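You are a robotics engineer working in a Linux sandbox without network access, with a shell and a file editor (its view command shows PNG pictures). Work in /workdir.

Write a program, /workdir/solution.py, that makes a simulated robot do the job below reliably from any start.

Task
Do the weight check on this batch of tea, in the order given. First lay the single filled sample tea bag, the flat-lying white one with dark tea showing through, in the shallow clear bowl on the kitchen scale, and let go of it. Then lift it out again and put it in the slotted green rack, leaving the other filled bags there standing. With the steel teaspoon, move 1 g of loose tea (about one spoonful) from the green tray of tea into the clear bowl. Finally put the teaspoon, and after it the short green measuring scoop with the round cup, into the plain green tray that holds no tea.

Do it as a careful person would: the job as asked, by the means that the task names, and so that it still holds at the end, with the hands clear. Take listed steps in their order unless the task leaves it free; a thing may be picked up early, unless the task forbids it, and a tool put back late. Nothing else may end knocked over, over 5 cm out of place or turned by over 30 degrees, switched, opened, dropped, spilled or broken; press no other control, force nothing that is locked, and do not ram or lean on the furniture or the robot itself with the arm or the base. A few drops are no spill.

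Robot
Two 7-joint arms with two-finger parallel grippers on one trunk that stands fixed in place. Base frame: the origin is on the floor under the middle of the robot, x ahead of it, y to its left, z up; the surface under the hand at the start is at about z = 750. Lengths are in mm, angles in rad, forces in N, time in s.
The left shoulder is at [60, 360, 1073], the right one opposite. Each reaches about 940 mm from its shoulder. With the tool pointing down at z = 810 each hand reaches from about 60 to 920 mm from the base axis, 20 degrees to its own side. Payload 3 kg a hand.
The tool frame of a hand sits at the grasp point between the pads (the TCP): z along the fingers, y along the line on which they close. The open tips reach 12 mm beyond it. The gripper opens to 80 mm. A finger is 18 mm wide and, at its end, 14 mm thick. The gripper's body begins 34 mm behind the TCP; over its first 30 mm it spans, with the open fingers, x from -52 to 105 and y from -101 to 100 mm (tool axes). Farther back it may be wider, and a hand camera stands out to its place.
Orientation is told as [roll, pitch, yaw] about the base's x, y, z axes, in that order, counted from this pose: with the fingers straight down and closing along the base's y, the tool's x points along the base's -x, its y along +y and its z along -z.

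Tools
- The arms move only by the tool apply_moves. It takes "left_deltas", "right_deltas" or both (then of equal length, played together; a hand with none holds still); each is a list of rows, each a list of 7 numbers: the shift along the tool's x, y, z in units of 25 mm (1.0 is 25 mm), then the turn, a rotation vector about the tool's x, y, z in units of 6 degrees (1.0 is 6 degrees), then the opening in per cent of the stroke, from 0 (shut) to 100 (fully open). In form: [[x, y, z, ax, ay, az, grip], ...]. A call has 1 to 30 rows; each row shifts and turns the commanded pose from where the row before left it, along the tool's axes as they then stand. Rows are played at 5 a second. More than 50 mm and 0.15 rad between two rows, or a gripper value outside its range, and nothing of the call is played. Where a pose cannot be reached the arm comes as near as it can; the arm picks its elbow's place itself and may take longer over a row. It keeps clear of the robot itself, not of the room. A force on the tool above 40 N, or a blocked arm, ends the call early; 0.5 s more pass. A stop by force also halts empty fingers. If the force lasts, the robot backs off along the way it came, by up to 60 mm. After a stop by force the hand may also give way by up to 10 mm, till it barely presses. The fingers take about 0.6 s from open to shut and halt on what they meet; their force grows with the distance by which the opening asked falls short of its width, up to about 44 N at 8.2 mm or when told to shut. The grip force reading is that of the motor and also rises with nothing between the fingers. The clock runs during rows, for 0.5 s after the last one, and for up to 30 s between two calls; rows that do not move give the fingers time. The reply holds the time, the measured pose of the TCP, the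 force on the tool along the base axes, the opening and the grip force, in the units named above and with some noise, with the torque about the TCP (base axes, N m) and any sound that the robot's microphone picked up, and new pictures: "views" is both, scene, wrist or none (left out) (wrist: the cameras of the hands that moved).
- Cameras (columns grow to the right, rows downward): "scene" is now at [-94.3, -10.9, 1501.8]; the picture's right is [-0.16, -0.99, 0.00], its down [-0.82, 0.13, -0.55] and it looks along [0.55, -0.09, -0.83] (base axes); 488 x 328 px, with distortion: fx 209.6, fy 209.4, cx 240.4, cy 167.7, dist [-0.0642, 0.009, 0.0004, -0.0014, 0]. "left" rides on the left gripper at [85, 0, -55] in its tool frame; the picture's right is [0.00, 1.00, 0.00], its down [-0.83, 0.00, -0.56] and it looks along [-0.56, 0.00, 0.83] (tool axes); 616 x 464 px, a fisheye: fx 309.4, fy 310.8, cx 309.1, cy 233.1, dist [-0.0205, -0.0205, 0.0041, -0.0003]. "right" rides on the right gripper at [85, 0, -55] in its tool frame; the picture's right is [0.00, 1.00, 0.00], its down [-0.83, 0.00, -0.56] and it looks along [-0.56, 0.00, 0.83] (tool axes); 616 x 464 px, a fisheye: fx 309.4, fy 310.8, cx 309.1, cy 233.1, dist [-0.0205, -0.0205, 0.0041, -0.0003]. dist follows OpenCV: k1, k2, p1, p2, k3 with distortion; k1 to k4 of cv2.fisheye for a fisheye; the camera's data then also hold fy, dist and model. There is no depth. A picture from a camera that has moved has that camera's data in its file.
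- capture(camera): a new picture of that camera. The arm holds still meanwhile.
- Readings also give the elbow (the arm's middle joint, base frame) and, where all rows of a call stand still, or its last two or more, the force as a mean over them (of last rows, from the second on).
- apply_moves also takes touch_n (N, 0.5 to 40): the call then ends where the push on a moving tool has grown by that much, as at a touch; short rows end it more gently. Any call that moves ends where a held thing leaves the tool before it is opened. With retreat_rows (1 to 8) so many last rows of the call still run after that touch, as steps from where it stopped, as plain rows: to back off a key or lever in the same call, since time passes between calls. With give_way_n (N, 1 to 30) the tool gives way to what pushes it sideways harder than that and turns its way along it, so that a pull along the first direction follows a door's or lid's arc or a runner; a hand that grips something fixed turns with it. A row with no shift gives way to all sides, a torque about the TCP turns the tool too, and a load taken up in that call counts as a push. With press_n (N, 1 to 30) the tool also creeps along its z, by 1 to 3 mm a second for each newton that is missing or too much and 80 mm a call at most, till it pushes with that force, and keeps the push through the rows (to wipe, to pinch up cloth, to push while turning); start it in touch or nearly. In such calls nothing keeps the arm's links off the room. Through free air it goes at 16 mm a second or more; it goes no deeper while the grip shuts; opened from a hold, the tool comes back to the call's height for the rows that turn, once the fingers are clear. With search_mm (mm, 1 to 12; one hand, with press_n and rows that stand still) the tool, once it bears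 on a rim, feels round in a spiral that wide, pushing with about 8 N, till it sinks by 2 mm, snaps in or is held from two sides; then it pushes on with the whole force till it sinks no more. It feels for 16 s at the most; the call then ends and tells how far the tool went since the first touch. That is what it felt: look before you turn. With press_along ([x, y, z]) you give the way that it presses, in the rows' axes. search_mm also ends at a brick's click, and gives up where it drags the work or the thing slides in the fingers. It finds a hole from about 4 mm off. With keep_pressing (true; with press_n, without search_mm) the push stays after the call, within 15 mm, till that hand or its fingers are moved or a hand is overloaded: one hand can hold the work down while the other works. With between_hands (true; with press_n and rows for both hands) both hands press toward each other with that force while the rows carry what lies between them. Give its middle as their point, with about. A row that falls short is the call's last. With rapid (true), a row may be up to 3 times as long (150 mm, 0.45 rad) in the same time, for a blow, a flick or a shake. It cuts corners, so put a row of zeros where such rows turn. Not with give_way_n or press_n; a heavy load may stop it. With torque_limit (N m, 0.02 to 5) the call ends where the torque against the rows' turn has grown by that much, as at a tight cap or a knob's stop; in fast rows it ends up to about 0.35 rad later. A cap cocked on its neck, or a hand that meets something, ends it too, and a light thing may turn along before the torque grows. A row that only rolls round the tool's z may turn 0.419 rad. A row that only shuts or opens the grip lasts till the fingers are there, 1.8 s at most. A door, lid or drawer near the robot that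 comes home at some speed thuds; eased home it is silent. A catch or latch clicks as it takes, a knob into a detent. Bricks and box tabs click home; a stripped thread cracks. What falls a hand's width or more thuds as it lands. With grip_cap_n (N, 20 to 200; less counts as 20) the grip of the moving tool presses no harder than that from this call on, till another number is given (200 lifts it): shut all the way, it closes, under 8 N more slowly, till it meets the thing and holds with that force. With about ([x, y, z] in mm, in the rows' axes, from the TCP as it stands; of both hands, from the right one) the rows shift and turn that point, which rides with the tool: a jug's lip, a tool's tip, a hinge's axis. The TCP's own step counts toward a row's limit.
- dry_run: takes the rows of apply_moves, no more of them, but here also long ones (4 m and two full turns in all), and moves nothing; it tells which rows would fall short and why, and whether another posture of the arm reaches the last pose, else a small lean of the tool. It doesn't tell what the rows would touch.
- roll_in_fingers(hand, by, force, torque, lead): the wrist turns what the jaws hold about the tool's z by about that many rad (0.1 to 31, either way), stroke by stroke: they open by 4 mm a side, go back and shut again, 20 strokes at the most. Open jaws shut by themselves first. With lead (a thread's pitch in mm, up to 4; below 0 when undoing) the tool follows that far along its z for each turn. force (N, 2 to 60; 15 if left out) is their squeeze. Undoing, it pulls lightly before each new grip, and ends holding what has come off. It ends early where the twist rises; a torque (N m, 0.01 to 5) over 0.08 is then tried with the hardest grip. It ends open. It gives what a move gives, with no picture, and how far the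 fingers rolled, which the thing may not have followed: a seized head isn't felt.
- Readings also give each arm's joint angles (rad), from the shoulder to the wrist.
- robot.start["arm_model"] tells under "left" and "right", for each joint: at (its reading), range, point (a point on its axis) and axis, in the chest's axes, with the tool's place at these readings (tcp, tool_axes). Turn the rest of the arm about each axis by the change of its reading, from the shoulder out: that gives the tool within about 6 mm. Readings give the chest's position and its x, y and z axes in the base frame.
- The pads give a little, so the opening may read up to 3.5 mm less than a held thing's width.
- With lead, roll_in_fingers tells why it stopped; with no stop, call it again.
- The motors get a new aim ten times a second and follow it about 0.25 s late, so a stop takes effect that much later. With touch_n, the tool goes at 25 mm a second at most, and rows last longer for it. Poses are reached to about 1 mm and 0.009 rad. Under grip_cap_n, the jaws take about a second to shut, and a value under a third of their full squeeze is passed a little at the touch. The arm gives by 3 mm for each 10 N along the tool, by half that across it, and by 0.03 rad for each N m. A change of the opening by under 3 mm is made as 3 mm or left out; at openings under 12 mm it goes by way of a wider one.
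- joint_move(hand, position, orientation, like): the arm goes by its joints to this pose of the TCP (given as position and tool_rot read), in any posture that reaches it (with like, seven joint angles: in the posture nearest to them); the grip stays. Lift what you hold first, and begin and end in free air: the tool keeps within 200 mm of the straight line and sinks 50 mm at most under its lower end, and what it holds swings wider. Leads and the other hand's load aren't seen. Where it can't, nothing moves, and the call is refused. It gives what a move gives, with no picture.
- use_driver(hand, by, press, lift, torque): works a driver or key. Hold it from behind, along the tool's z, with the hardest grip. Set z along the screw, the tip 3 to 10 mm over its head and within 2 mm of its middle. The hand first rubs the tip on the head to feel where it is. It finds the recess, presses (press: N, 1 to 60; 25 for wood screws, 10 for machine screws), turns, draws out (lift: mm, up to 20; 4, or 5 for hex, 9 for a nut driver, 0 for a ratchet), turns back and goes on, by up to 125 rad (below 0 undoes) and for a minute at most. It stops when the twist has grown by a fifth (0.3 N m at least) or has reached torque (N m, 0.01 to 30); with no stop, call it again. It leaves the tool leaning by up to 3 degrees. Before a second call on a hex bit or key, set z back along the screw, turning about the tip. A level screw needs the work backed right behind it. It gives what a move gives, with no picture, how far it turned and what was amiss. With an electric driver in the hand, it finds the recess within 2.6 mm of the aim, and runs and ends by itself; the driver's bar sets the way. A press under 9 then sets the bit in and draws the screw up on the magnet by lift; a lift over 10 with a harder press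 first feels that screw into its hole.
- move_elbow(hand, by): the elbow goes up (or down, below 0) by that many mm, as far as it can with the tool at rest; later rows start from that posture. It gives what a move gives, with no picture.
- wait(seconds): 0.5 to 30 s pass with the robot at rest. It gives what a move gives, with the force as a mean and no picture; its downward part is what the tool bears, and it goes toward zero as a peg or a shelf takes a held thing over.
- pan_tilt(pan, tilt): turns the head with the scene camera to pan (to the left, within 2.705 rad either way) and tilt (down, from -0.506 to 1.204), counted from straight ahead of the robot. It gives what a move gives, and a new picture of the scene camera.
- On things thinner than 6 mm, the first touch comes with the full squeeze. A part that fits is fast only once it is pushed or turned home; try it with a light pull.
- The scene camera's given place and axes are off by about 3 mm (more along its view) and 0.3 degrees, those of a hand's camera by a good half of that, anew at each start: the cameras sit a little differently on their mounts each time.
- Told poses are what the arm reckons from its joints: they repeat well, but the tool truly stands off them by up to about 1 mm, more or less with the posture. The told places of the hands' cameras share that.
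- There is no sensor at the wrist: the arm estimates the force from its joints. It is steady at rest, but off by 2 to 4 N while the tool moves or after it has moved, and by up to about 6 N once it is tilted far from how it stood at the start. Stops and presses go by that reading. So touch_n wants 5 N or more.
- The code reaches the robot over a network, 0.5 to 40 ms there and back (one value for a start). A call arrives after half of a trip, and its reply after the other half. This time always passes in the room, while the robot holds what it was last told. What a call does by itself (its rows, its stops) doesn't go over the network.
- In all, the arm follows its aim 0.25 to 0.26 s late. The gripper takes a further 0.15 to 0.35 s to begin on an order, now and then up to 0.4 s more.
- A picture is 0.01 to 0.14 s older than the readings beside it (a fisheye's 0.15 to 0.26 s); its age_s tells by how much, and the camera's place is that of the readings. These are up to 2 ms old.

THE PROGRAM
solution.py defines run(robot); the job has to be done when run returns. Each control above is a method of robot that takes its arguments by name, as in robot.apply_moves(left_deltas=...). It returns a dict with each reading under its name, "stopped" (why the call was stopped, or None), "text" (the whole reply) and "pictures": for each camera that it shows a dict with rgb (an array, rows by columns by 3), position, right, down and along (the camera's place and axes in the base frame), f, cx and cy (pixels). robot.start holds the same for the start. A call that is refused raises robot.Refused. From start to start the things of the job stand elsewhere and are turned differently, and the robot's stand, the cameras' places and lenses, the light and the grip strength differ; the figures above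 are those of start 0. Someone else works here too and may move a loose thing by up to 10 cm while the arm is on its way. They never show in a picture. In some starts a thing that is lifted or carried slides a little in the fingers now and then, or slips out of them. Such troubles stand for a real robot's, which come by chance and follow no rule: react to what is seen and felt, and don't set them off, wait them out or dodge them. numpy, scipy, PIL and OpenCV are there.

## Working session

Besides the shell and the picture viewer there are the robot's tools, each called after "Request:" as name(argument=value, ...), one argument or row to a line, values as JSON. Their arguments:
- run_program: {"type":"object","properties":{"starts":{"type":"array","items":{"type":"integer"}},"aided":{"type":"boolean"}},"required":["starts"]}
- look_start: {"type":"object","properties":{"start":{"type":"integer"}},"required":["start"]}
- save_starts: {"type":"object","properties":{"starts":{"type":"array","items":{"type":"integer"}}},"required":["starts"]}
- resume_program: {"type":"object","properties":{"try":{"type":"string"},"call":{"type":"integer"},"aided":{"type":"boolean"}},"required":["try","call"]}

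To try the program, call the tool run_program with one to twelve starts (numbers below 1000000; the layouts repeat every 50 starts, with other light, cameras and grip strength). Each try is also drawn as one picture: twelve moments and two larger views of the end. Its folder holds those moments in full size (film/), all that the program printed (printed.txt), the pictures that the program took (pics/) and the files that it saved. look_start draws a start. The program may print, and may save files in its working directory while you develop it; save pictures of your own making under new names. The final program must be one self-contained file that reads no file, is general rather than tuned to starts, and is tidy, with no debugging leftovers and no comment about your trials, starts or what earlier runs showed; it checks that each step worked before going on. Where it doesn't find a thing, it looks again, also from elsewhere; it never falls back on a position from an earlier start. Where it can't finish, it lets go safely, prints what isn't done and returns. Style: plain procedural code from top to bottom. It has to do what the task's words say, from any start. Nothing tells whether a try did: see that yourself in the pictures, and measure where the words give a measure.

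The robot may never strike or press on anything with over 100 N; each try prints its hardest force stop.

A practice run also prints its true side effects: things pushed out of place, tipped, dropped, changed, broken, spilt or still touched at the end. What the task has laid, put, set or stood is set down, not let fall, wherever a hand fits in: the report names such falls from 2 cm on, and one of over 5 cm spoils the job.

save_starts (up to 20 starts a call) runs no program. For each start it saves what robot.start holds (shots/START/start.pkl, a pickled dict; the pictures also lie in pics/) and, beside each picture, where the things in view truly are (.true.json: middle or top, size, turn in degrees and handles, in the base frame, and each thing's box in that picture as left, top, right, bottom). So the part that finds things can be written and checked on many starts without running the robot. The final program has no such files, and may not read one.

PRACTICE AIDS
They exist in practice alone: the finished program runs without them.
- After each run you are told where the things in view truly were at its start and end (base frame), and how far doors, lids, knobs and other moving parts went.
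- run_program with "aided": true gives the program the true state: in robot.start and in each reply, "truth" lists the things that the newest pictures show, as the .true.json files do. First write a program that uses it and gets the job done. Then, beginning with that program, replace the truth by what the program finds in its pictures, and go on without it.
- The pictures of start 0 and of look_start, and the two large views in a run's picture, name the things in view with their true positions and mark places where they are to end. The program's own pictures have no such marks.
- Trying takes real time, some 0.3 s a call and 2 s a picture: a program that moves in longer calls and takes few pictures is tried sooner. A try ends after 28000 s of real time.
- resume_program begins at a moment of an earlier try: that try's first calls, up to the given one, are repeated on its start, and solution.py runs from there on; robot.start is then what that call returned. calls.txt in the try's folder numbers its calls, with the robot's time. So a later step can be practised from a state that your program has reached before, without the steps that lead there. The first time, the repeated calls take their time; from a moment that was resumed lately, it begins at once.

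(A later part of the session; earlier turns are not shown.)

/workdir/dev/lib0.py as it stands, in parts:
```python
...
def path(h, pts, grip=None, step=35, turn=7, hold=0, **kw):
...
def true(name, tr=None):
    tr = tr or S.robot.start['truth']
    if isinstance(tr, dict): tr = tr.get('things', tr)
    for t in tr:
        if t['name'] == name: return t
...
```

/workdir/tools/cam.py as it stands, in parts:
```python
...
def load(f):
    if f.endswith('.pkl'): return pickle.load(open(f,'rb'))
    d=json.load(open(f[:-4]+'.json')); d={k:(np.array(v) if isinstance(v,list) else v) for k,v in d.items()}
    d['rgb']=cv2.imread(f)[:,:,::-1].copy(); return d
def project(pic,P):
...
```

```bash
cd /workdir && ls . dev tools runs && cat dev/lib0.py && cat tools/cam.py && nproc
```

```text
.:
dev
pics
runs
shots
solution.py
start0
tools
view

dev:
e1.py
e2.py
e3.py
e4.py
e5.py
e6.py
e7.py
e8.py
e9.py
lib0.py

runs:
002_start0
003_start0
004_start0
005_start0
006_start0
007_start0
008_start0
009_start1
009_start4
010_start12
010_start14
010_start18
010_start2
010_start3
010_start5
010_start7
010_start8

tools:
cam.py
dump.py
mont.py
import numpy as np, cv2, pickle, time
from scipy.spatial.transform import Rotation as Rot
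np.set_printoptions(precision=1, suppress=True)
DOWN = np.diag([-1.0, 1.0, -1.0])
class S: pass
def rx(a): return Rot.from_euler('x', a, degrees=True).as_matrix()
def ry(a): return Rot.from_euler('y', a, degrees=True).as_matrix()
def rz(a): return Rot.from_euler('z', a, degrees=True).as_matrix()
def tool(yaw=0, pitch=0, roll=0): return rz(yaw) @ ry(pitch) @ rx(roll) @ DOWN
def init(robot):
    S.robot = robot; S.last = robot.start; S.n = 0
    S.cmd = {h: pose(h) for h in ('left', 'right')}
    S.grip = {h: min(100, S.last[h + '_opening'] / 0.8) for h in ('left', 'right')}
def pose(h):
    return np.array(S.last[h + '_position'], float), Rot.from_euler('xyz', S.last[h + '_tool_rot']).as_matrix() @ DOWN
def rows_to(p0, R0, p1, R1, g, step=35, turn=7):
    rv = Rot.from_matrix(R0.T @ R1).as_rotvec()
    n = int(max(1, np.ceil(np.linalg.norm(p1 - p0) / step), np.ceil(np.degrees(np.linalg.norm(rv)) / turn)))
    out = []
    for i in range(n):
        R = R0 @ Rot.from_rotvec(rv * i / n).as_matrix()
        out.append([*(R.T @ (p1 - p0) / n / 25), *(np.degrees(rv) / n / 6), g])
    return out
def path(h, pts, grip=None, step=35, turn=7, hold=0, **kw):
    if grip is not None: S.grip[h] = grip / 0.8
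    p, R = S.cmd[h]; rows = []
    for q, Q in pts:
        q = p if q is None else np.array(q, float); Q = R if Q is None else Q
        rows += rows_to(p, R, q, Q, S.grip[h], step, turn); p, R = q, Q
    rows += [[0] * 6 + [S.grip[h]]] * hold
    rows = [[float(v) for v in r] for r in rows]
    for i in range(0, len(rows), 30):
        S.last = S.robot.apply_moves(**{h + '_deltas': rows[i:i + 30]}, **kw)
        if S.last['stopped']:
            print('STOP', S.last['stopped']); S.cmd[h] = pose(h); return False
    S.cmd[h] = (p, R)
    return True
def go(h, p=None, R=None, **kw): return path(h, [(p, R)], **kw)
def show(h, tag=''):
    p, R = pose(h); q, Q = S.cmd[h]
    print(tag, 't', S.last['t'], h, p, 'err', p - q, np.degrees(Rot.from_matrix(R @ Q.T).as_rotvec()), 'F', S.last[h + '_force'], 'open', S.last[h + '_opening'], S.last[h + '_finger_force'])
def snap(c, name=None):
    r = S.robot.capture(camera=c); pic = r['pictures'][c]
    S.n += 1
    d = dict(pic); d['truth'] = r.get('truth'); d['last'] = {k: v for k, v in S.last.items() if k not in ('pictures', 'truth')}
    pickle.dump(d, open(f'p{S.n:02d}_{name or c}.pkl', 'wb'))
    S.truth = r.get('truth')
    return pic
def true(name, tr=None):
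    tr = tr or S.robot.start['truth']
    if isinstance(tr, dict): tr = tr.get('things', tr)
    for t in tr:
        if t['name'] == name: return t
def look_pose(cam_pos, target, up):
    """tool pose whose camera sits at cam_pos, looks at target, with the picture's up along 'up'"""
    a = np.array(target, float) - cam_pos; a /= np.linalg.norm(a)
    d = -np.array(up, float); d -= a * (d @ a); d /= np.linalg.norm(d)
    C = np.array([[0, 1, 0], [-0.8259, 0, -0.5639], [-0.5639, 0, 0.8259]]).T
    R = np.array([np.cross(d, a), d, a]).T @ C.T
    return np.array(cam_pos, float) - R @ [85, 0, -55], R
def slerp_yaw(h, p, y0, y1, pit0, pit1):
    n = int(abs(y1 - y0) // 60) + 1; p0 = S.cmd[h][0]
    return path(h, [(p0 + (np.array(p) - p0) * k / n, tool(y0 + (y1 - y0) * k / n, pit0 + (pit1 - pit0) * k / n)) for k in range(1, n + 1)], turn=8)
T = 20
def spoon_pose(tip, yaw, incl, roll=0):
    Rs = rz(yaw) @ ry(incl) @ rx(roll)
    return np.array(tip, float) - Rs @ [85, 0, -6], Rs @ tool(180, T)
def spath(pts, **kw):
    return path('right', [spoon_pose(*p) for p in pts], **kw)
def inhand(name='teaspoon', h='right'):
    t = true(name, S.truth); p, R = pose(h)
    if t: print('   inhand', R.T @ (np.array(t['centre']) - p), 'tilt', t['tilt'], 'yaw', t['yaw'], 'open', S.last[h + '_opening'], S.last[h + '_finger_force'], 't', S.last['t'])
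import numpy as np, cv2, pickle, json
def load(f):
    if f.endswith('.pkl'): return pickle.load(open(f,'rb'))
    d=json.load(open(f[:-4]+'.json')); d={k:(np.array(v) if isinstance(v,list) else v) for k,v in d.items()}
    d['rgb']=cv2.imread(f)[:,:,::-1].copy(); return d
def project(pic,P):
    P=np.asarray(P,float); v=(P-pic['position'])@np.array([pic['right'],pic['down'],pic['along']]).T
    k=pic['dist']
    if pic['model']=='fisheye':
        r=np.hypot(v[...,0],v[...,1])+1e-9; t=np.arctan2(r,v[...,2]); t2=t*t
        s=t*(1+t2*(k[0]+t2*(k[1]+t2*(k[2]+t2*k[3]))))/r
        x,y=v[...,0]*s,v[...,1]*s
    else:
        a,b=v[...,0]/v[...,2],v[...,1]/v[...,2]; r2=a*a+b*b; s=1+r2*(k[0]+r2*(k[1]+r2*k[4]))
        x=a*s+2*k[2]*a*b+k[3]*(r2+2*a*a); y=b*s+k[2]*(r2+2*b*b)+2*k[3]*a*b
    return np.stack([pic['f']*x+pic['cx'],pic['fy']*y+pic['cy']],-1)
def rays(pic,uv):
    uv=np.asarray(uv,float); x=(uv[...,0]-pic['cx'])/pic['f']; y=(uv[...,1]-pic['cy'])/pic['fy']; k=pic['dist']
    rd=np.hypot(x,y)+1e-9; t=rd.copy()
    for _ in range(8):
        t2=t*t; t=rd/(1+t2*(k[0]+t2*(k[1]+t2*(k[2]+t2*k[3]))))
    v=np.stack([x/rd*np.sin(t),y/rd*np.sin(t),np.cos(t)],-1)
    return v@np.array([pic['right'],pic['down'],pic['along']])
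def plane_view(pic,o,u,v,w,h,res):
    """picture of plane through o; columns along u, rows along v, centred"""
    a=(np.arange(int(w/res))*res-w/2); b=(np.arange(int(h/res))*res-h/2)
    P=np.array(o,float)+a[None,:,None]*np.array(u,float)+b[:,None,None]*np.array(v,float)
    m=project(pic,P).astype(np.float32)
    return cv2.remap(pic['rgb'],m[...,0],m[...,1],cv2.INTER_CUBIC)
def grid(im,w,h,res,step=10,o=(0,0),sg=(1,1)):
    im=im.copy();ov=im.copy()
    for a in np.arange(-(w//2//step)*step,w/2,step):
        c=int((a+w/2)/res); cv2.line(ov,(c,0),(c,im.shape[0]),(0,255,255) if a%50==0 else (0,0,255),1)
        if a%(2*step)==0: cv2.putText(im,str(int(o[0]+sg[0]*a)),(c-10,12),0,0.35,(255,255,0),1);cv2.putText(ov,str(int(o[0]+sg[0]*a)),(c-10,12),0,0.35,(255,255,0),1)
    for b in np.arange(-(h//2//step)*step,h/2,step):
        c=int((b+h/2)/res); cv2.line(ov,(0,c),(im.shape[1],c),(0,255,255) if b%50==0 else (0,0,255),1)
        if b%(2*step)==0: cv2.putText(im,str(int(o[1]+sg[1]*b)),(0,c+4),0,0.35,(255,255,0),1);cv2.putText(ov,str(int(o[1]+sg[1]*b)),(0,c+4),0,0.35,(255,255,0),1)
    return cv2.addWeighted(im,0.75,ov,0.25,0)
def save(f,im): cv2.imwrite(f,np.ascontiguousarray(im[:,:,::-1]))
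2
```

```bash
cd /workdir && cat dev/e9.py && ls runs/010_start2 && cat tools/mont.py && python3 -c "
import json;d=json.load(open('shots/0/pics/000_scene.true.json'));print(json.dumps(d)[:3500])"
```

```text
def run(robot):
    init(robot)
    go('left', [560, 230, 1030], tool(0, 20)); snap('left', 'surveyL')
    go('left', [400, 480, 1080], tool(0))
    go('right', [580, -380, 1030], tool(0, 20)); snap('right', 'surveyR')
    go('right', [580, -50, 1030], tool(0, 20)); snap('right', 'surveyM')
    g = lambda n: np.array((true(n, S.truth) or true(n))['centre'])
    tt, pt, bw, bag, sp, sc = [g(n) for n in ('tea tray', 'bright green tray', 'weighing bowl', 'sample tea bag', 'teaspoon', 'measuring scoop')]
    go('right', [bag[0] + 10, bag[1], 880], tool(0, 0)); snap('right', 'bag')
    go('right', [bag[0] + 20, bag[1] + 110, 940], tool(0, 0)); snap('right', 'rack')
    go('right', [pt[0] - 60, pt[1], 940], tool(0, -5)); snap('right', 'plain')
    go('right', [tt[0] - 40, tt[1], 940], tool(0, 0)); snap('right', 'tea')
    go('right', [bw[0] + 20, bw[1], 920], tool(0, 0)); snap('right', 'bowl')
    go('right', [sc[0] + 20, sc[1], 870], tool(0, 10)); snap('right', 'scoop')
    go('right', [sp[0] + 20, sp[1], 870], tool(0, 10)); snap('right', 'spoon')
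calls.txt
film
film.png
p01_surveyL.pkl
p02_surveyR.pkl
p03_surveyM.pkl
p04_bag.pkl
p05_rack.pkl
p06_plain.pkl
p07_tea.pkl
p08_bowl.pkl
p09_scoop.pkl
p10_spoon.pkl
pics
printed.txt
solution.py
import sys,cv2,numpy as np
def mont(files,out,cols,scale=1.0):
    ims=[cv2.imread(f) for f in files]
    h=max(i.shape[0] for i in ims);w=max(i.shape[1] for i in ims)
    rows=(len(ims)+cols-1)//cols
    M=np.zeros((rows*h,cols*w,3),np.uint8)
    for k,i in enumerate(ims):
        i=i.copy();cv2.putText(i,files[k][-28:],(4,14),0,0.45,(0,255,255),1)
        M[k//cols*h:k//cols*h+i.shape[0],k%cols*w:k%cols*w+i.shape[1]]=i
    if scale!=1: M=cv2.resize(M,None,fx=scale,fy=scale,interpolation=cv2.INTER_AREA if scale<1 else cv2.INTER_CUBIC)
    cv2.imwrite(out,M)
if __name__=='__main__':
    mont(sys.argv[4:],sys.argv[1],int(sys.argv[2]),float(sys.argv[3]))
{"time_s": 0.0, "things": [{"name": "sample tea bag", "centre": [540.0, 117.0, 757.0], "size": [72.0, 16.0, 100.0], "yaw": -90.0, "tilt": 93, "foot_top_z": [746.0, 768.0], "box": [182, 138, 199, 157]}, {"name": "weighing bowl", "centre": [679.0, -264.0, 801.0], "size": [159.0, 159.0, 38.0], "yaw": -90.0, "tilt": 0, "foot_top_z": [782.0, 820.0], "box": [250, 96, 284, 121]}, {"name": "slotted rack", "centre": [751.0, 315.0, 781.0], "size": [302.0, 494.0, 63.0], "yaw": -90.0, "tilt": 0, "foot_top_z": [750.0, 813.0], "box": [108, 82, 180, 161]}, {"name": "teaspoon", "centre": [469.0, -115.0, 757.0], "size": [140.0, 29.0, 14.0], "yaw": -93.0, "tilt": 0, "foot_top_z": [750.0, 764.0], "handles": [[470.0, -96.0, 757.0]], "box": [227, 148, 259, 155]}, {"name": "tea tray", "centre": [752.0, -80.0, 780.0], "size": [155.0, 289.0, 60.0], "yaw": -88.0, "tilt": 0, "foot_top_z": [750.0, 810.0], "box": [209, 85, 248, 130]}, {"name": "bright green tray",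 "centre": [741.0, 86.0, 780.0], "size": [155.0, 289.0, 60.0], "yaw": -87.0, "tilt": 0, "foot_top_z": [750.0, 810.0], "box": [177, 88, 214, 136]}, {"name": "measuring scoop", "centre": [485.0, -246.0, 763.0], "size": [74.0, 51.0, 25.0], "yaw": 167.0, "tilt": 0, "foot_top_z": [750.0, 775.0], "box": [266, 137, 277, 151]}, {"name": "tare button", "centre": [589.0, -251.0, 772.0], "handles": [[589.0, -251.0, 774.0]], "moves": "slides", "axis": [0.12, -0.03, -0.99], "now": -0.0, "shut_open": [0.0, 2.0]}, {"name": "power button", "centre": [595.0, -231.0, 772.0], "handles": [[595.0, -231.0, 774.0]], "moves": "slides", "axis": [0.12, -0.03, -0.99], "now": -0.0, "shut_open": [0.0, 2.0]}, {"name": "kitchen scale", "centre": [656.0, -258.0, 766.0], "size": [136.0, 176.0, 32.0], "yaw": -105.0, "tilt": 0, "foot_top_z": [750.0, 782.0], "box": [251, 106, 279, 133]}, {"name": "empty tea bag", "centre": [716.0, -415.0, 797.0], "corners": [[733.0, -379.0, 844.0], [688.0, -377.0, 754.0], [684.0, -451.0, 754.0], [732.0, -454.0, 843.0]], "top_z": 844.0, "box": [286, 93, 302, 114]}, {"name": "filled tea bag", "centre": [653.0, 223.0, 825.0], "size": [72.0, 16.0, 100.0], "yaw": -89.0, "tilt": 0, "foot_top_z": [775.0, 875.0], "box": [152, 111, 174, 130]}, {"name": "pink basket", "centre": [697.0, -412.0, 786.0], "size": [136.0, 312.0, 73.0], "yaw": -91.0, "tilt": 0, "foot_top_z": [750.0, 823.0], "box": [274, 82, 318, 132]}, {"name": "bag bundle", "centre": [745.0, -414.0, 798.0], "size": [100.0, 24.0, 88.0], "yaw": -91.0, "tilt": 0, "foot_top_z": [754.0, 842.0], "box": [281, 89, 305, 108]}, {"name": "empty tea bag", "centre": [626.0, -402.0, 756.0], "corners": [[678.0, -437.0, 757.0], [674.0, -362.0, 757.0], [570.0, -367.0, 756.0], [574.0, -442.0, 756.0]], "top_z": 758.0}, {"name": "empty tea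 bag", "centre": [627.0, -406.0, 758.0], "corners": [[676.0, -445.0, 759.0], [677.0, -370.0, 759.0], [573.0, -368.0, 757.0], [573.0, -443.0, 758.0]], "top_z": 760.0, "box": [287, 113, 304, 128]}]}
```

View /workdir/start0/pics/000_scene.png

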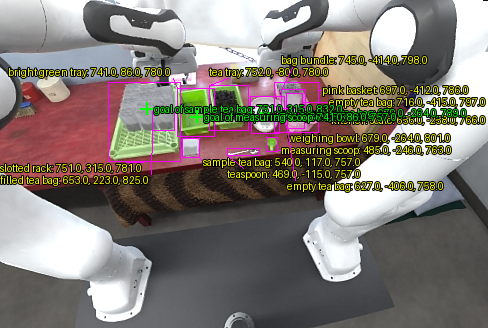

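```bash
cd /workdir && cat > tools/pk.py <<'EOF'
import sys,pickle,cv2,numpy as np
# pk.py out cols scale pkl...
out,cols,scale=sys.argv[1],int(sys.argv[2]),float(sys.argv[3]); fs=sys.argv[4:]
ims=[pickle.load(open(f,'rb'))['rgb'][:,:,::-1].copy() for f in fs]
h=max(i.shape[0] for i in ims);w=max(i.shape[1] for i in ims)
rows=(len(ims)+cols-1)//cols
M=np.zeros((rows*h,cols*w,3),np.uint8)
for k,i in enumerate(ims):
    cv2.putText(i,fs[k][-30:],(4,16),0,0.55,(0,255,255),1)
    M[k//cols*h:k//cols*h+i.shape[0],k%cols*w:k%cols*w+i.shape[1]]=i
if scale!=1: M=cv2.resize(M,None,fx=scale,fy=scale,interpolation=cv2.INTER_AREA if scale<1 else cv2.INTER_CUBIC)
cv2.imwrite(out,M)
EOF
python3 tools/pk.py view/a.png 3 0.85 runs/010_start2/p0[1-9]*.pkl
```

```text
(no output)
```

View /workdir/view/a.png

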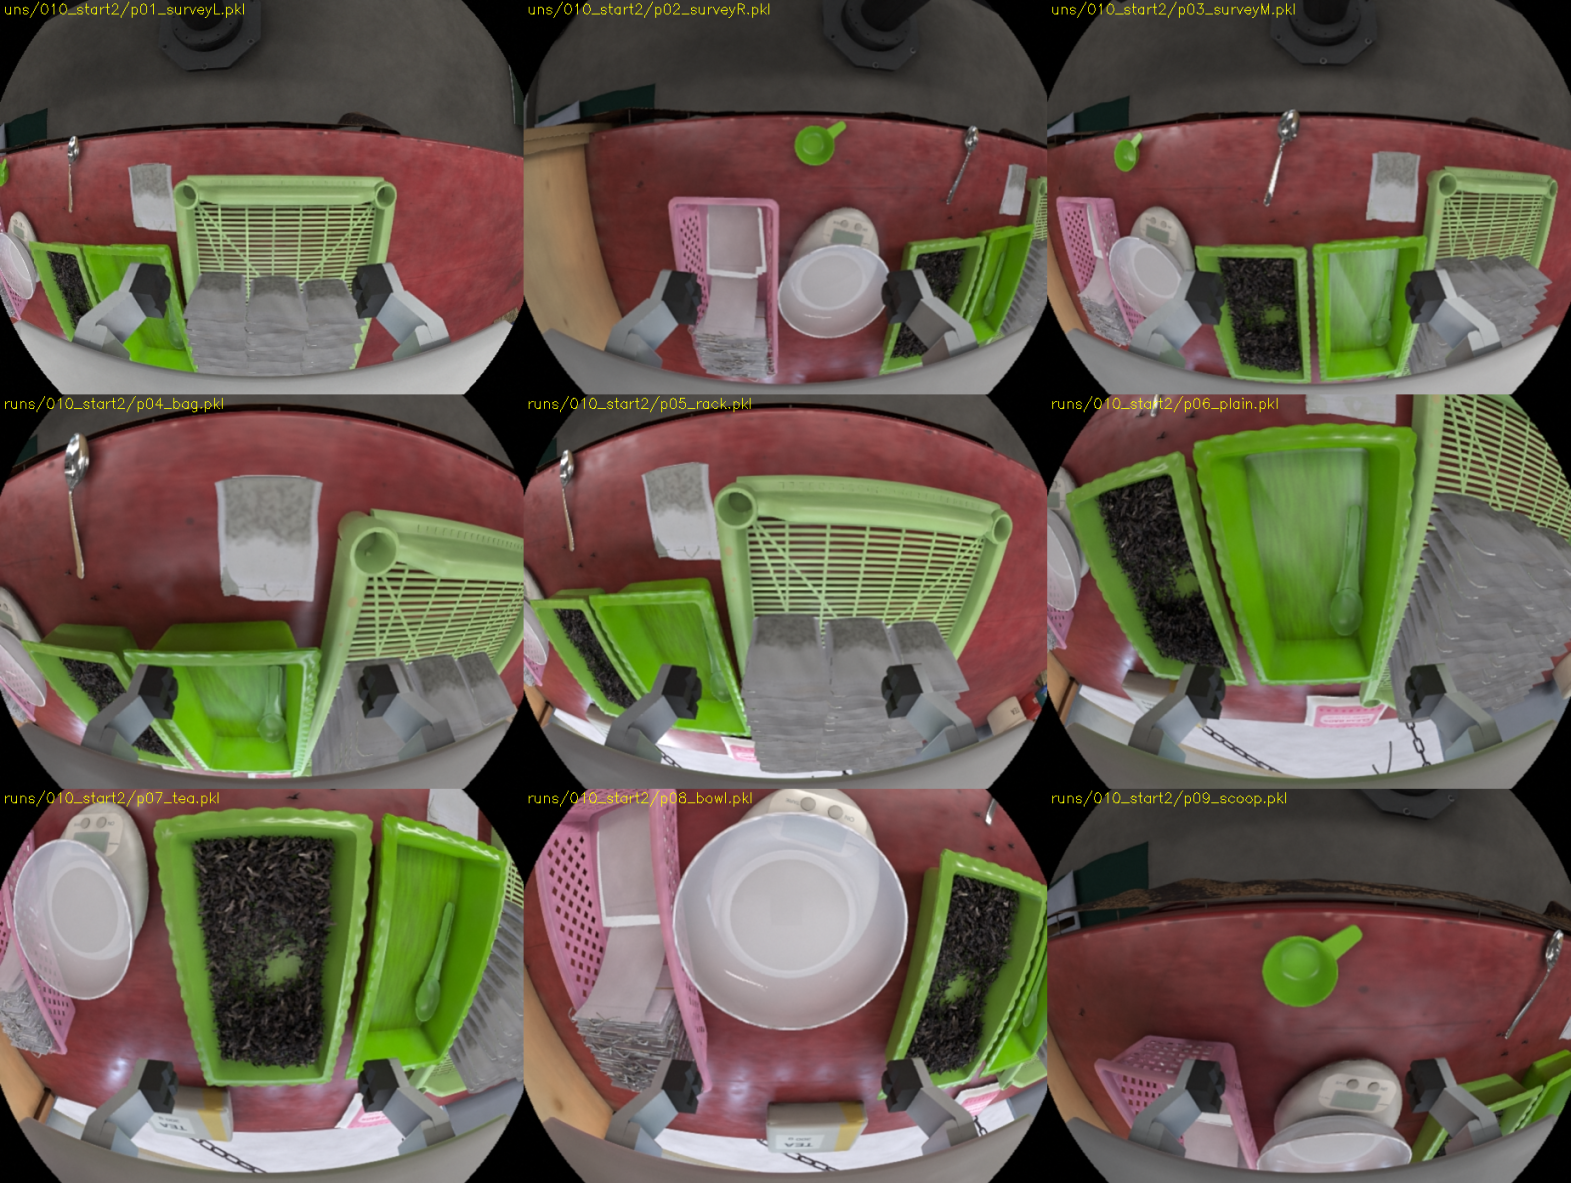

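```bash
cd /workdir && python3 tools/pk.py view/a.png 4 0.7 runs/010_start{3,5,7,8,12,14,18}/p0[23]*.pkl runs/009_start1/p0[23]*.pkl; ls runs/009_start1
```

```text
calls.txt
film
film.png
p01_surveyL.pkl
p02_surveyR.pkl
p03_surveyM.pkl
p04_hover.pkl
p05_low.pkl
p06_gripped.pkl
p07_lift.pkl
p08_meas.pkl
p09_empty.pkl
p10_tea.pkl
p11_over.pkl
p12_after24.pkl
p13_after28.pkl
p14_after31.pkl
p15_after34.pkl
p16_after37.pkl
p17_after40.pkl
p18_after44.pkl
p19_after50.pkl
p20_tea.pkl
p21_over.pkl
p22_after24.pkl
p23_after28.pkl
p24_after31.pkl
p25_after34.pkl
p26_after37.pkl
p27_after40.pkl
p28_after44.pkl
p29_after50.pkl
pics
printed.txt
solution.py
```

View /workdir/view/a.png

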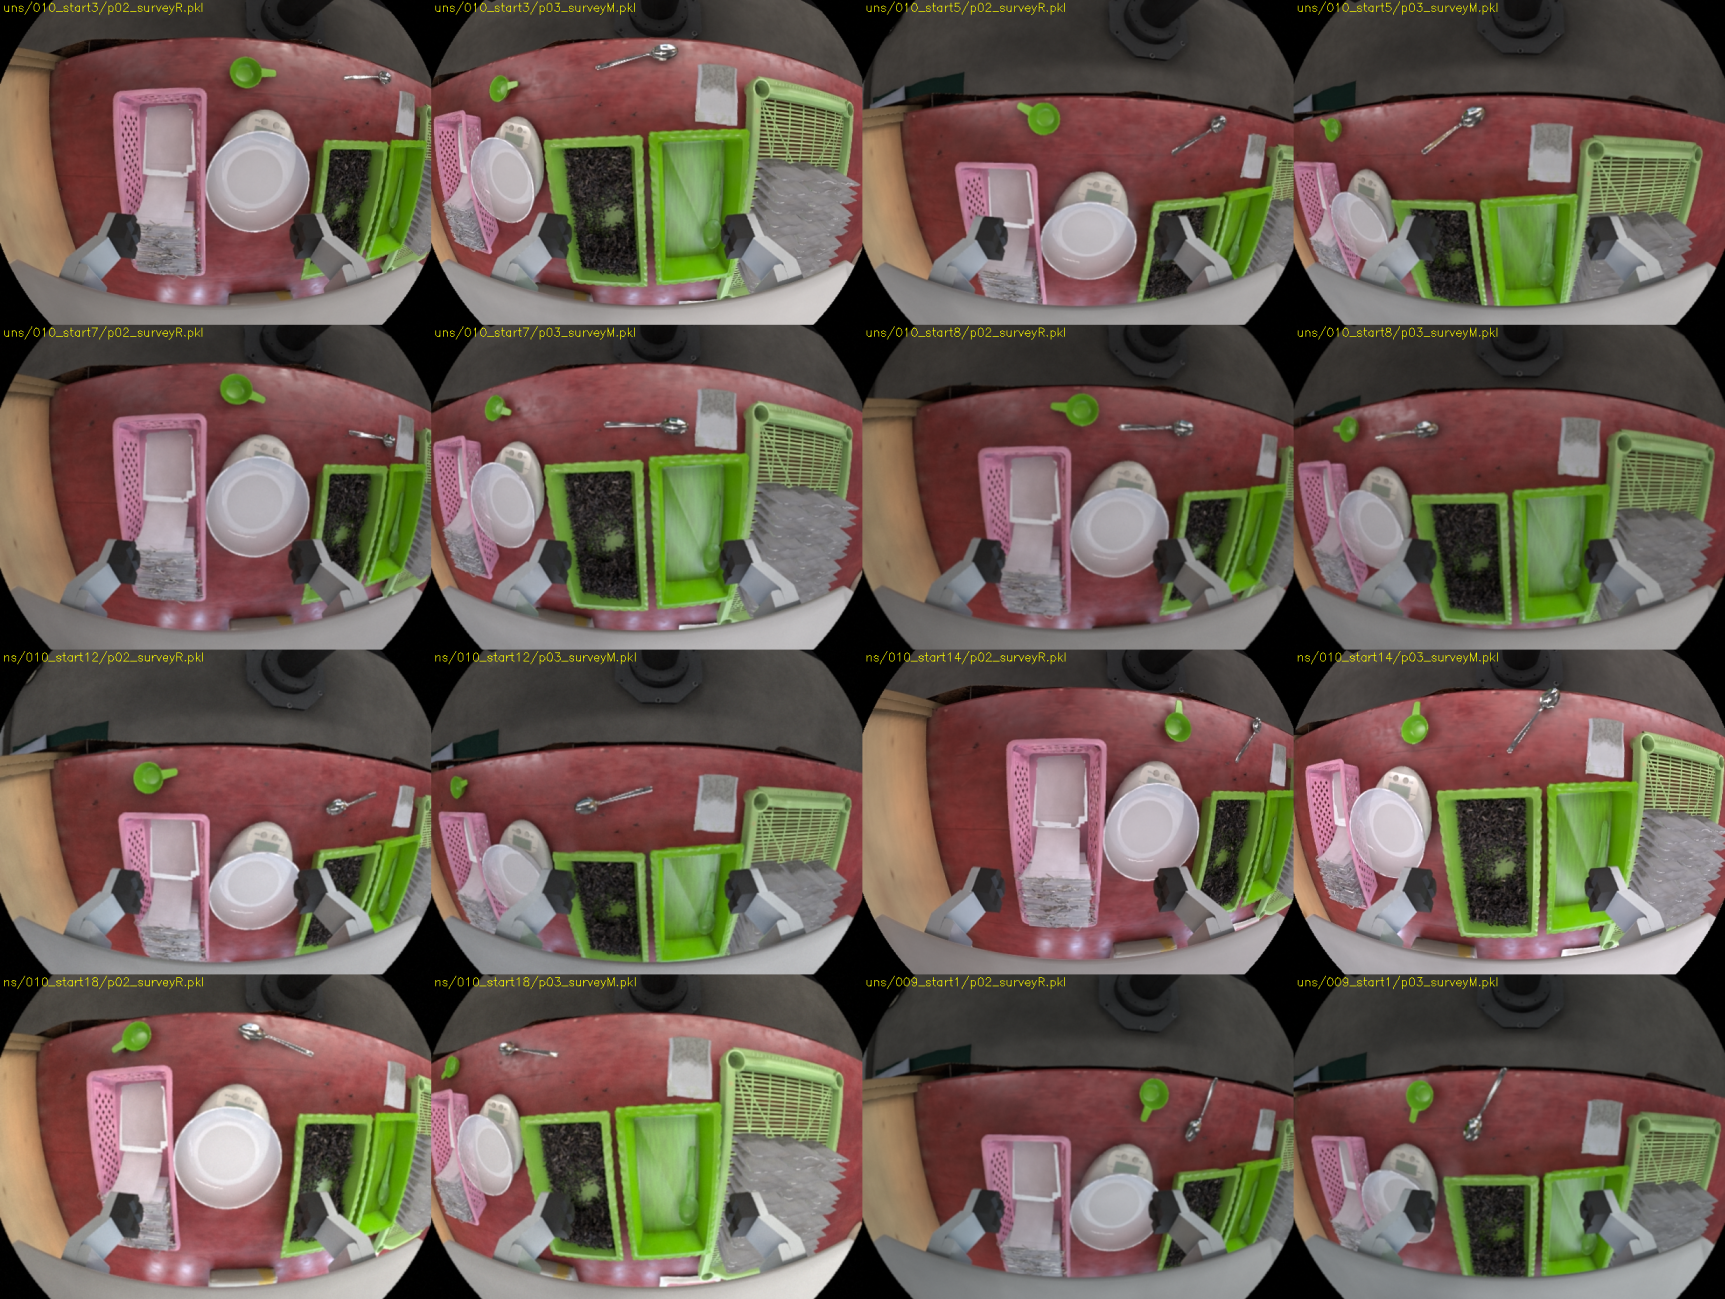

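```bash
cd /workdir && cat > tools/cs.py <<'EOF'
import sys; sys.path.insert(0,'tools')
from cam import *
import glob
np.set_printoptions(precision=2,suppress=True,linewidth=200)
def T(pic,n):
    for t in pic['truth'] or []:
        if t['name']==n: return t
def col(pic,P):
    uv=project(pic,P).round().astype(int); c=pic['rgb'][uv[1]-1:uv[1]+2,uv[0]-1:uv[0]+2].reshape(-1,3).mean(0)+4
    return '%5.2f %5.2f %3d'%(np.log(c[0]/c[1]),np.log(c[2]/c[1]),c.max())
print('table | bag white | bag stain | plain rim | tea rim | rack | scoop | bowl | body')
for s in (2,3,5,7,8,12,14,18):
    d=f'runs/010_start{s}/'
    M=load(d+'p03_surveyM.pkl'); R=load(d+'p02_surveyR.pkl'); L=load(d+'p01_surveyL.pkl')
    o=np.array(T(M,'tea tray')['centre'])-[752,-80,780]
    sc=np.array(T(R,'measuring scoop')['centre'])
    c=M['rgb'][440:450,290:320].reshape(-1,3).mean(0)+4
    print(s,o[:2],'|'.join([col(M,o+[590,0,750]),col(M,o+[570,117,760]),col(M,o+[510,117,760]),col(M,o+[602,80,810]),col(M,o+[612,-84,810]),col(L,o+[520,300,813]),col(R,sc),col(R,o+[679,-264,785]),'%5.2f %5.2f %3d'%(np.log(c[0]/c[1]),np.log(c[2]/c[1]),c.max())]))
EOF
python3 tools/cs.py
cat > tools/brief.py <<'EOF'
import json,glob,numpy as np,sys
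for s in range(20):
    d={}
    for f in glob.glob(f'shots/{s}/pics/*.true.json'):
        for t in json.load(open(f))['things']: d.setdefault(t['name'],t)
    o=np.array(d['tea tray']['centre'])-[752,-80,780]
    g=lambda n:(tuple((np.array(d[n]['centre'])-o)[:2].astype(int).tolist()),int(d[n]['yaw'])) if n in d else None
    print(s,o[:2].tolist(),'spoon',g('teaspoon'),'scoop',g('measuring scoop'),'bag',g('sample tea bag'),g('bright green tray'),g('weighing bowl'))
EOF
python3 tools/brief.py
```

```text
table | bag white | bag stain | plain rim | tea rim | rack | scoop | bowl | body
2 [ 50. -50.]  0.65 -0.07 108|-0.01  0.02 174| 0.02 -0.03 127|-0.33 -0.74 182|-0.27 -0.74 160|-0.14 -0.34 194|-0.47 -1.37 137| 0.02  0.02 174|-0.10 -0.39 137
3 [-50. -50.]  0.71 -0.04 121| 0.00 -0.01 187| 0.03 -0.03 143|-0.30 -0.80 183|-0.28 -0.93 172|-0.14 -0.34 187|-0.46 -1.39 118| 0.03  0.02 189| 0.03 -0.01 169
5 [  50. -100.]  0.69 -0.08 106| 0.00  0.01 173| 0.03 -0.03 131|-0.34 -0.87 171|-0.27 -0.72 160|-0.15 -0.42 170|-0.46 -1.15 157| 0.02  0.02 194| 0.01 -0.00 148
7 [-50. -50.]  0.69 -0.03 114|-0.00  0.02 182| 0.01 -0.02 137|-0.37 -1.07 167|-0.28 -0.85 169|-0.17 -0.40 172|-0.44 -1.20 123| 0.02  0.03 188| 0.02  0.00 159
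8 [  0. -50.]  0.70 -0.08  99|-0.00  0.01 159| 0.02 -0.03 122|-0.40 -1.29 148|-0.28 -0.86 145|-0.15 -0.40 188|-0.36 -0.86 155| 0.02  0.03 176| 0.02 -0.01 142
12 [ 50. -50.]  0.66 -0.06 112|-0.01  0.03 183| 0.02 -0.02 133|-0.34 -0.78 189|-0.28 -0.75 167|-0.17 -0.36 172|-0.43 -1.17 151| 0.01  0.03 214|-0.07 -0.27 124
14 [-50.   0.]  0.68 -0.02 128| 0.02  0.04 208| 0.03 -0.01 157|-0.40 -1.66 176|-0.20 -0.61 203|-0.15 -0.36 179|-0.40 -0.88 146| 0.04  0.04 200| 0.16  0.04 156
18 [ -50. -100.]  0.70 -0.06 127|-0.01 -0.04 202| 0.02 -0.04 154|-0.38 -1.30 184|-0.26 -0.81 184|-0.16 -0.43 162|-0.41 -1.08 174| 0.02  0.00 235| 0.30  0.05 168
0 [0.0, 0.0] spoon ((469, -115), -93) scoop ((485, -246), 167) bag ((540, 117), -90) ((741, 86), -87) ((679, -264), -90)
1 [50.0, 0.0] spoon ((502, -93), -29) scoop ((492, -210), -22) bag ((540, 117), -90) ((741, 86), -87) ((679, -264), -90)
2 [50.0, -50.0] spoon ((501, -45), 163) scoop ((476, -287), 128) bag ((540, 117), -90) ((741, 86), -87) ((679, -264), -90)
3 [-50.0, -50.0] spoon ((482, -19), 101) scoop ((511, -270), 92) bag ((540, 117), -90) ((741, 86), -87) ((679, -264), -90)
4 [0.0, -100.0] spoon ((505, -15), 3) scoop ((479, -260), 37) bag ((540, 117), -90) ((741, 86), -87) ((679, -264), -90)
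5 [50.0, -100.0] spoon ((502, -53), 122) scoop ((474, -346), -120) bag ((540, 117), -90) ((741, 86), -87) ((679, -264), -90)
6 [0.0, -50.0] spoon ((469, -22), 98) scoop ((476, -225), -108) bag ((540, 117), -90) ((741, 86), -87) ((679, -264), -90)
7 [-50.0, -50.0] spoon ((554, -3), 88) scoop ((501, -285), 69) bag ((540, 117), -90) ((741, 86), -87) ((679, -264), -90)
8 [0.0, -50.0] spoon ((510, -193), 92) scoop ((485, -337), -99) bag ((540, 117), -90) ((741, 86), -87) ((679, -264), -90)
9 [0.0, -50.0] spoon ((465, -5), -98) scoop ((482, -193), -68) bag ((540, 117), -90) ((741, 86), -87) ((679, -264), -90)
10 [-50.0, 0.0] spoon ((472, -78), -85) scoop ((481, -358), -152) bag ((540, 117), -90) ((741, 86), -87) ((679, -264), -90)
11 [-50.0, -50.0] spoon ((504, -8), -48) scoop ((497, -252), -103) bag ((540, 117), -90) ((741, 86), -87) ((679, -264), -90)
12 [50.0, -50.0] spoon ((532, -62), -76) scoop ((491, -429), 101) bag ((540, 117), -90) ((741, 86), -87) ((679, -264), -90)
13 [50.0, -50.0] spoon ((472, -107), -83) scoop ((487, -337), 89) bag ((540, 117), -90) ((741, 86), -87) ((679, -264), -90)
14 [-50.0, 0.0] spoon ((500, -13), 143) scoop ((496, -210), 175) bag ((540, 117), -90) ((741, 86), -87) ((679, -264), -90)
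15 [0.0, -100.0] spoon ((486, -120), 58) scoop ((478, -310), -48) bag ((540, 117), -90) ((741, 86), -87) ((679, -264), -90)
16 [-50.0, -50.0] spoon ((494, -83), -173) scoop ((500, -282), -90) bag ((540, 117), -90) ((741, 86), -87) ((679, -264), -90)
17 [0.0, 0.0] spoon ((505, -158), 86) scoop ((478, -450), -51) bag ((540, 117), -90) ((741, 86), -87) ((679, -264), -90)
18 [-50.0, -100.0] spoon ((493, -177), -104) scoop ((489, -422), -66) bag ((540, 117), -90) ((741, 86), -87) ((679, -264), -90)
19 [50.0, -100.0] spoon ((493, -62), 4) scoop ((474, -223), 109) bag ((540, 117), -90) ((741, 86), -87) ((679, -264), -90)
```

```bash
cd /workdir && python3 tools/pk.py view/a.png 4 0.7 runs/009_start1/p0[4-9]*.pkl runs/009_start1/p1[0129]*.pkl runs/009_start4/p0[458]*.pkl runs/009_start4/p1[019]*.pkl
```

```text
(no output)
```

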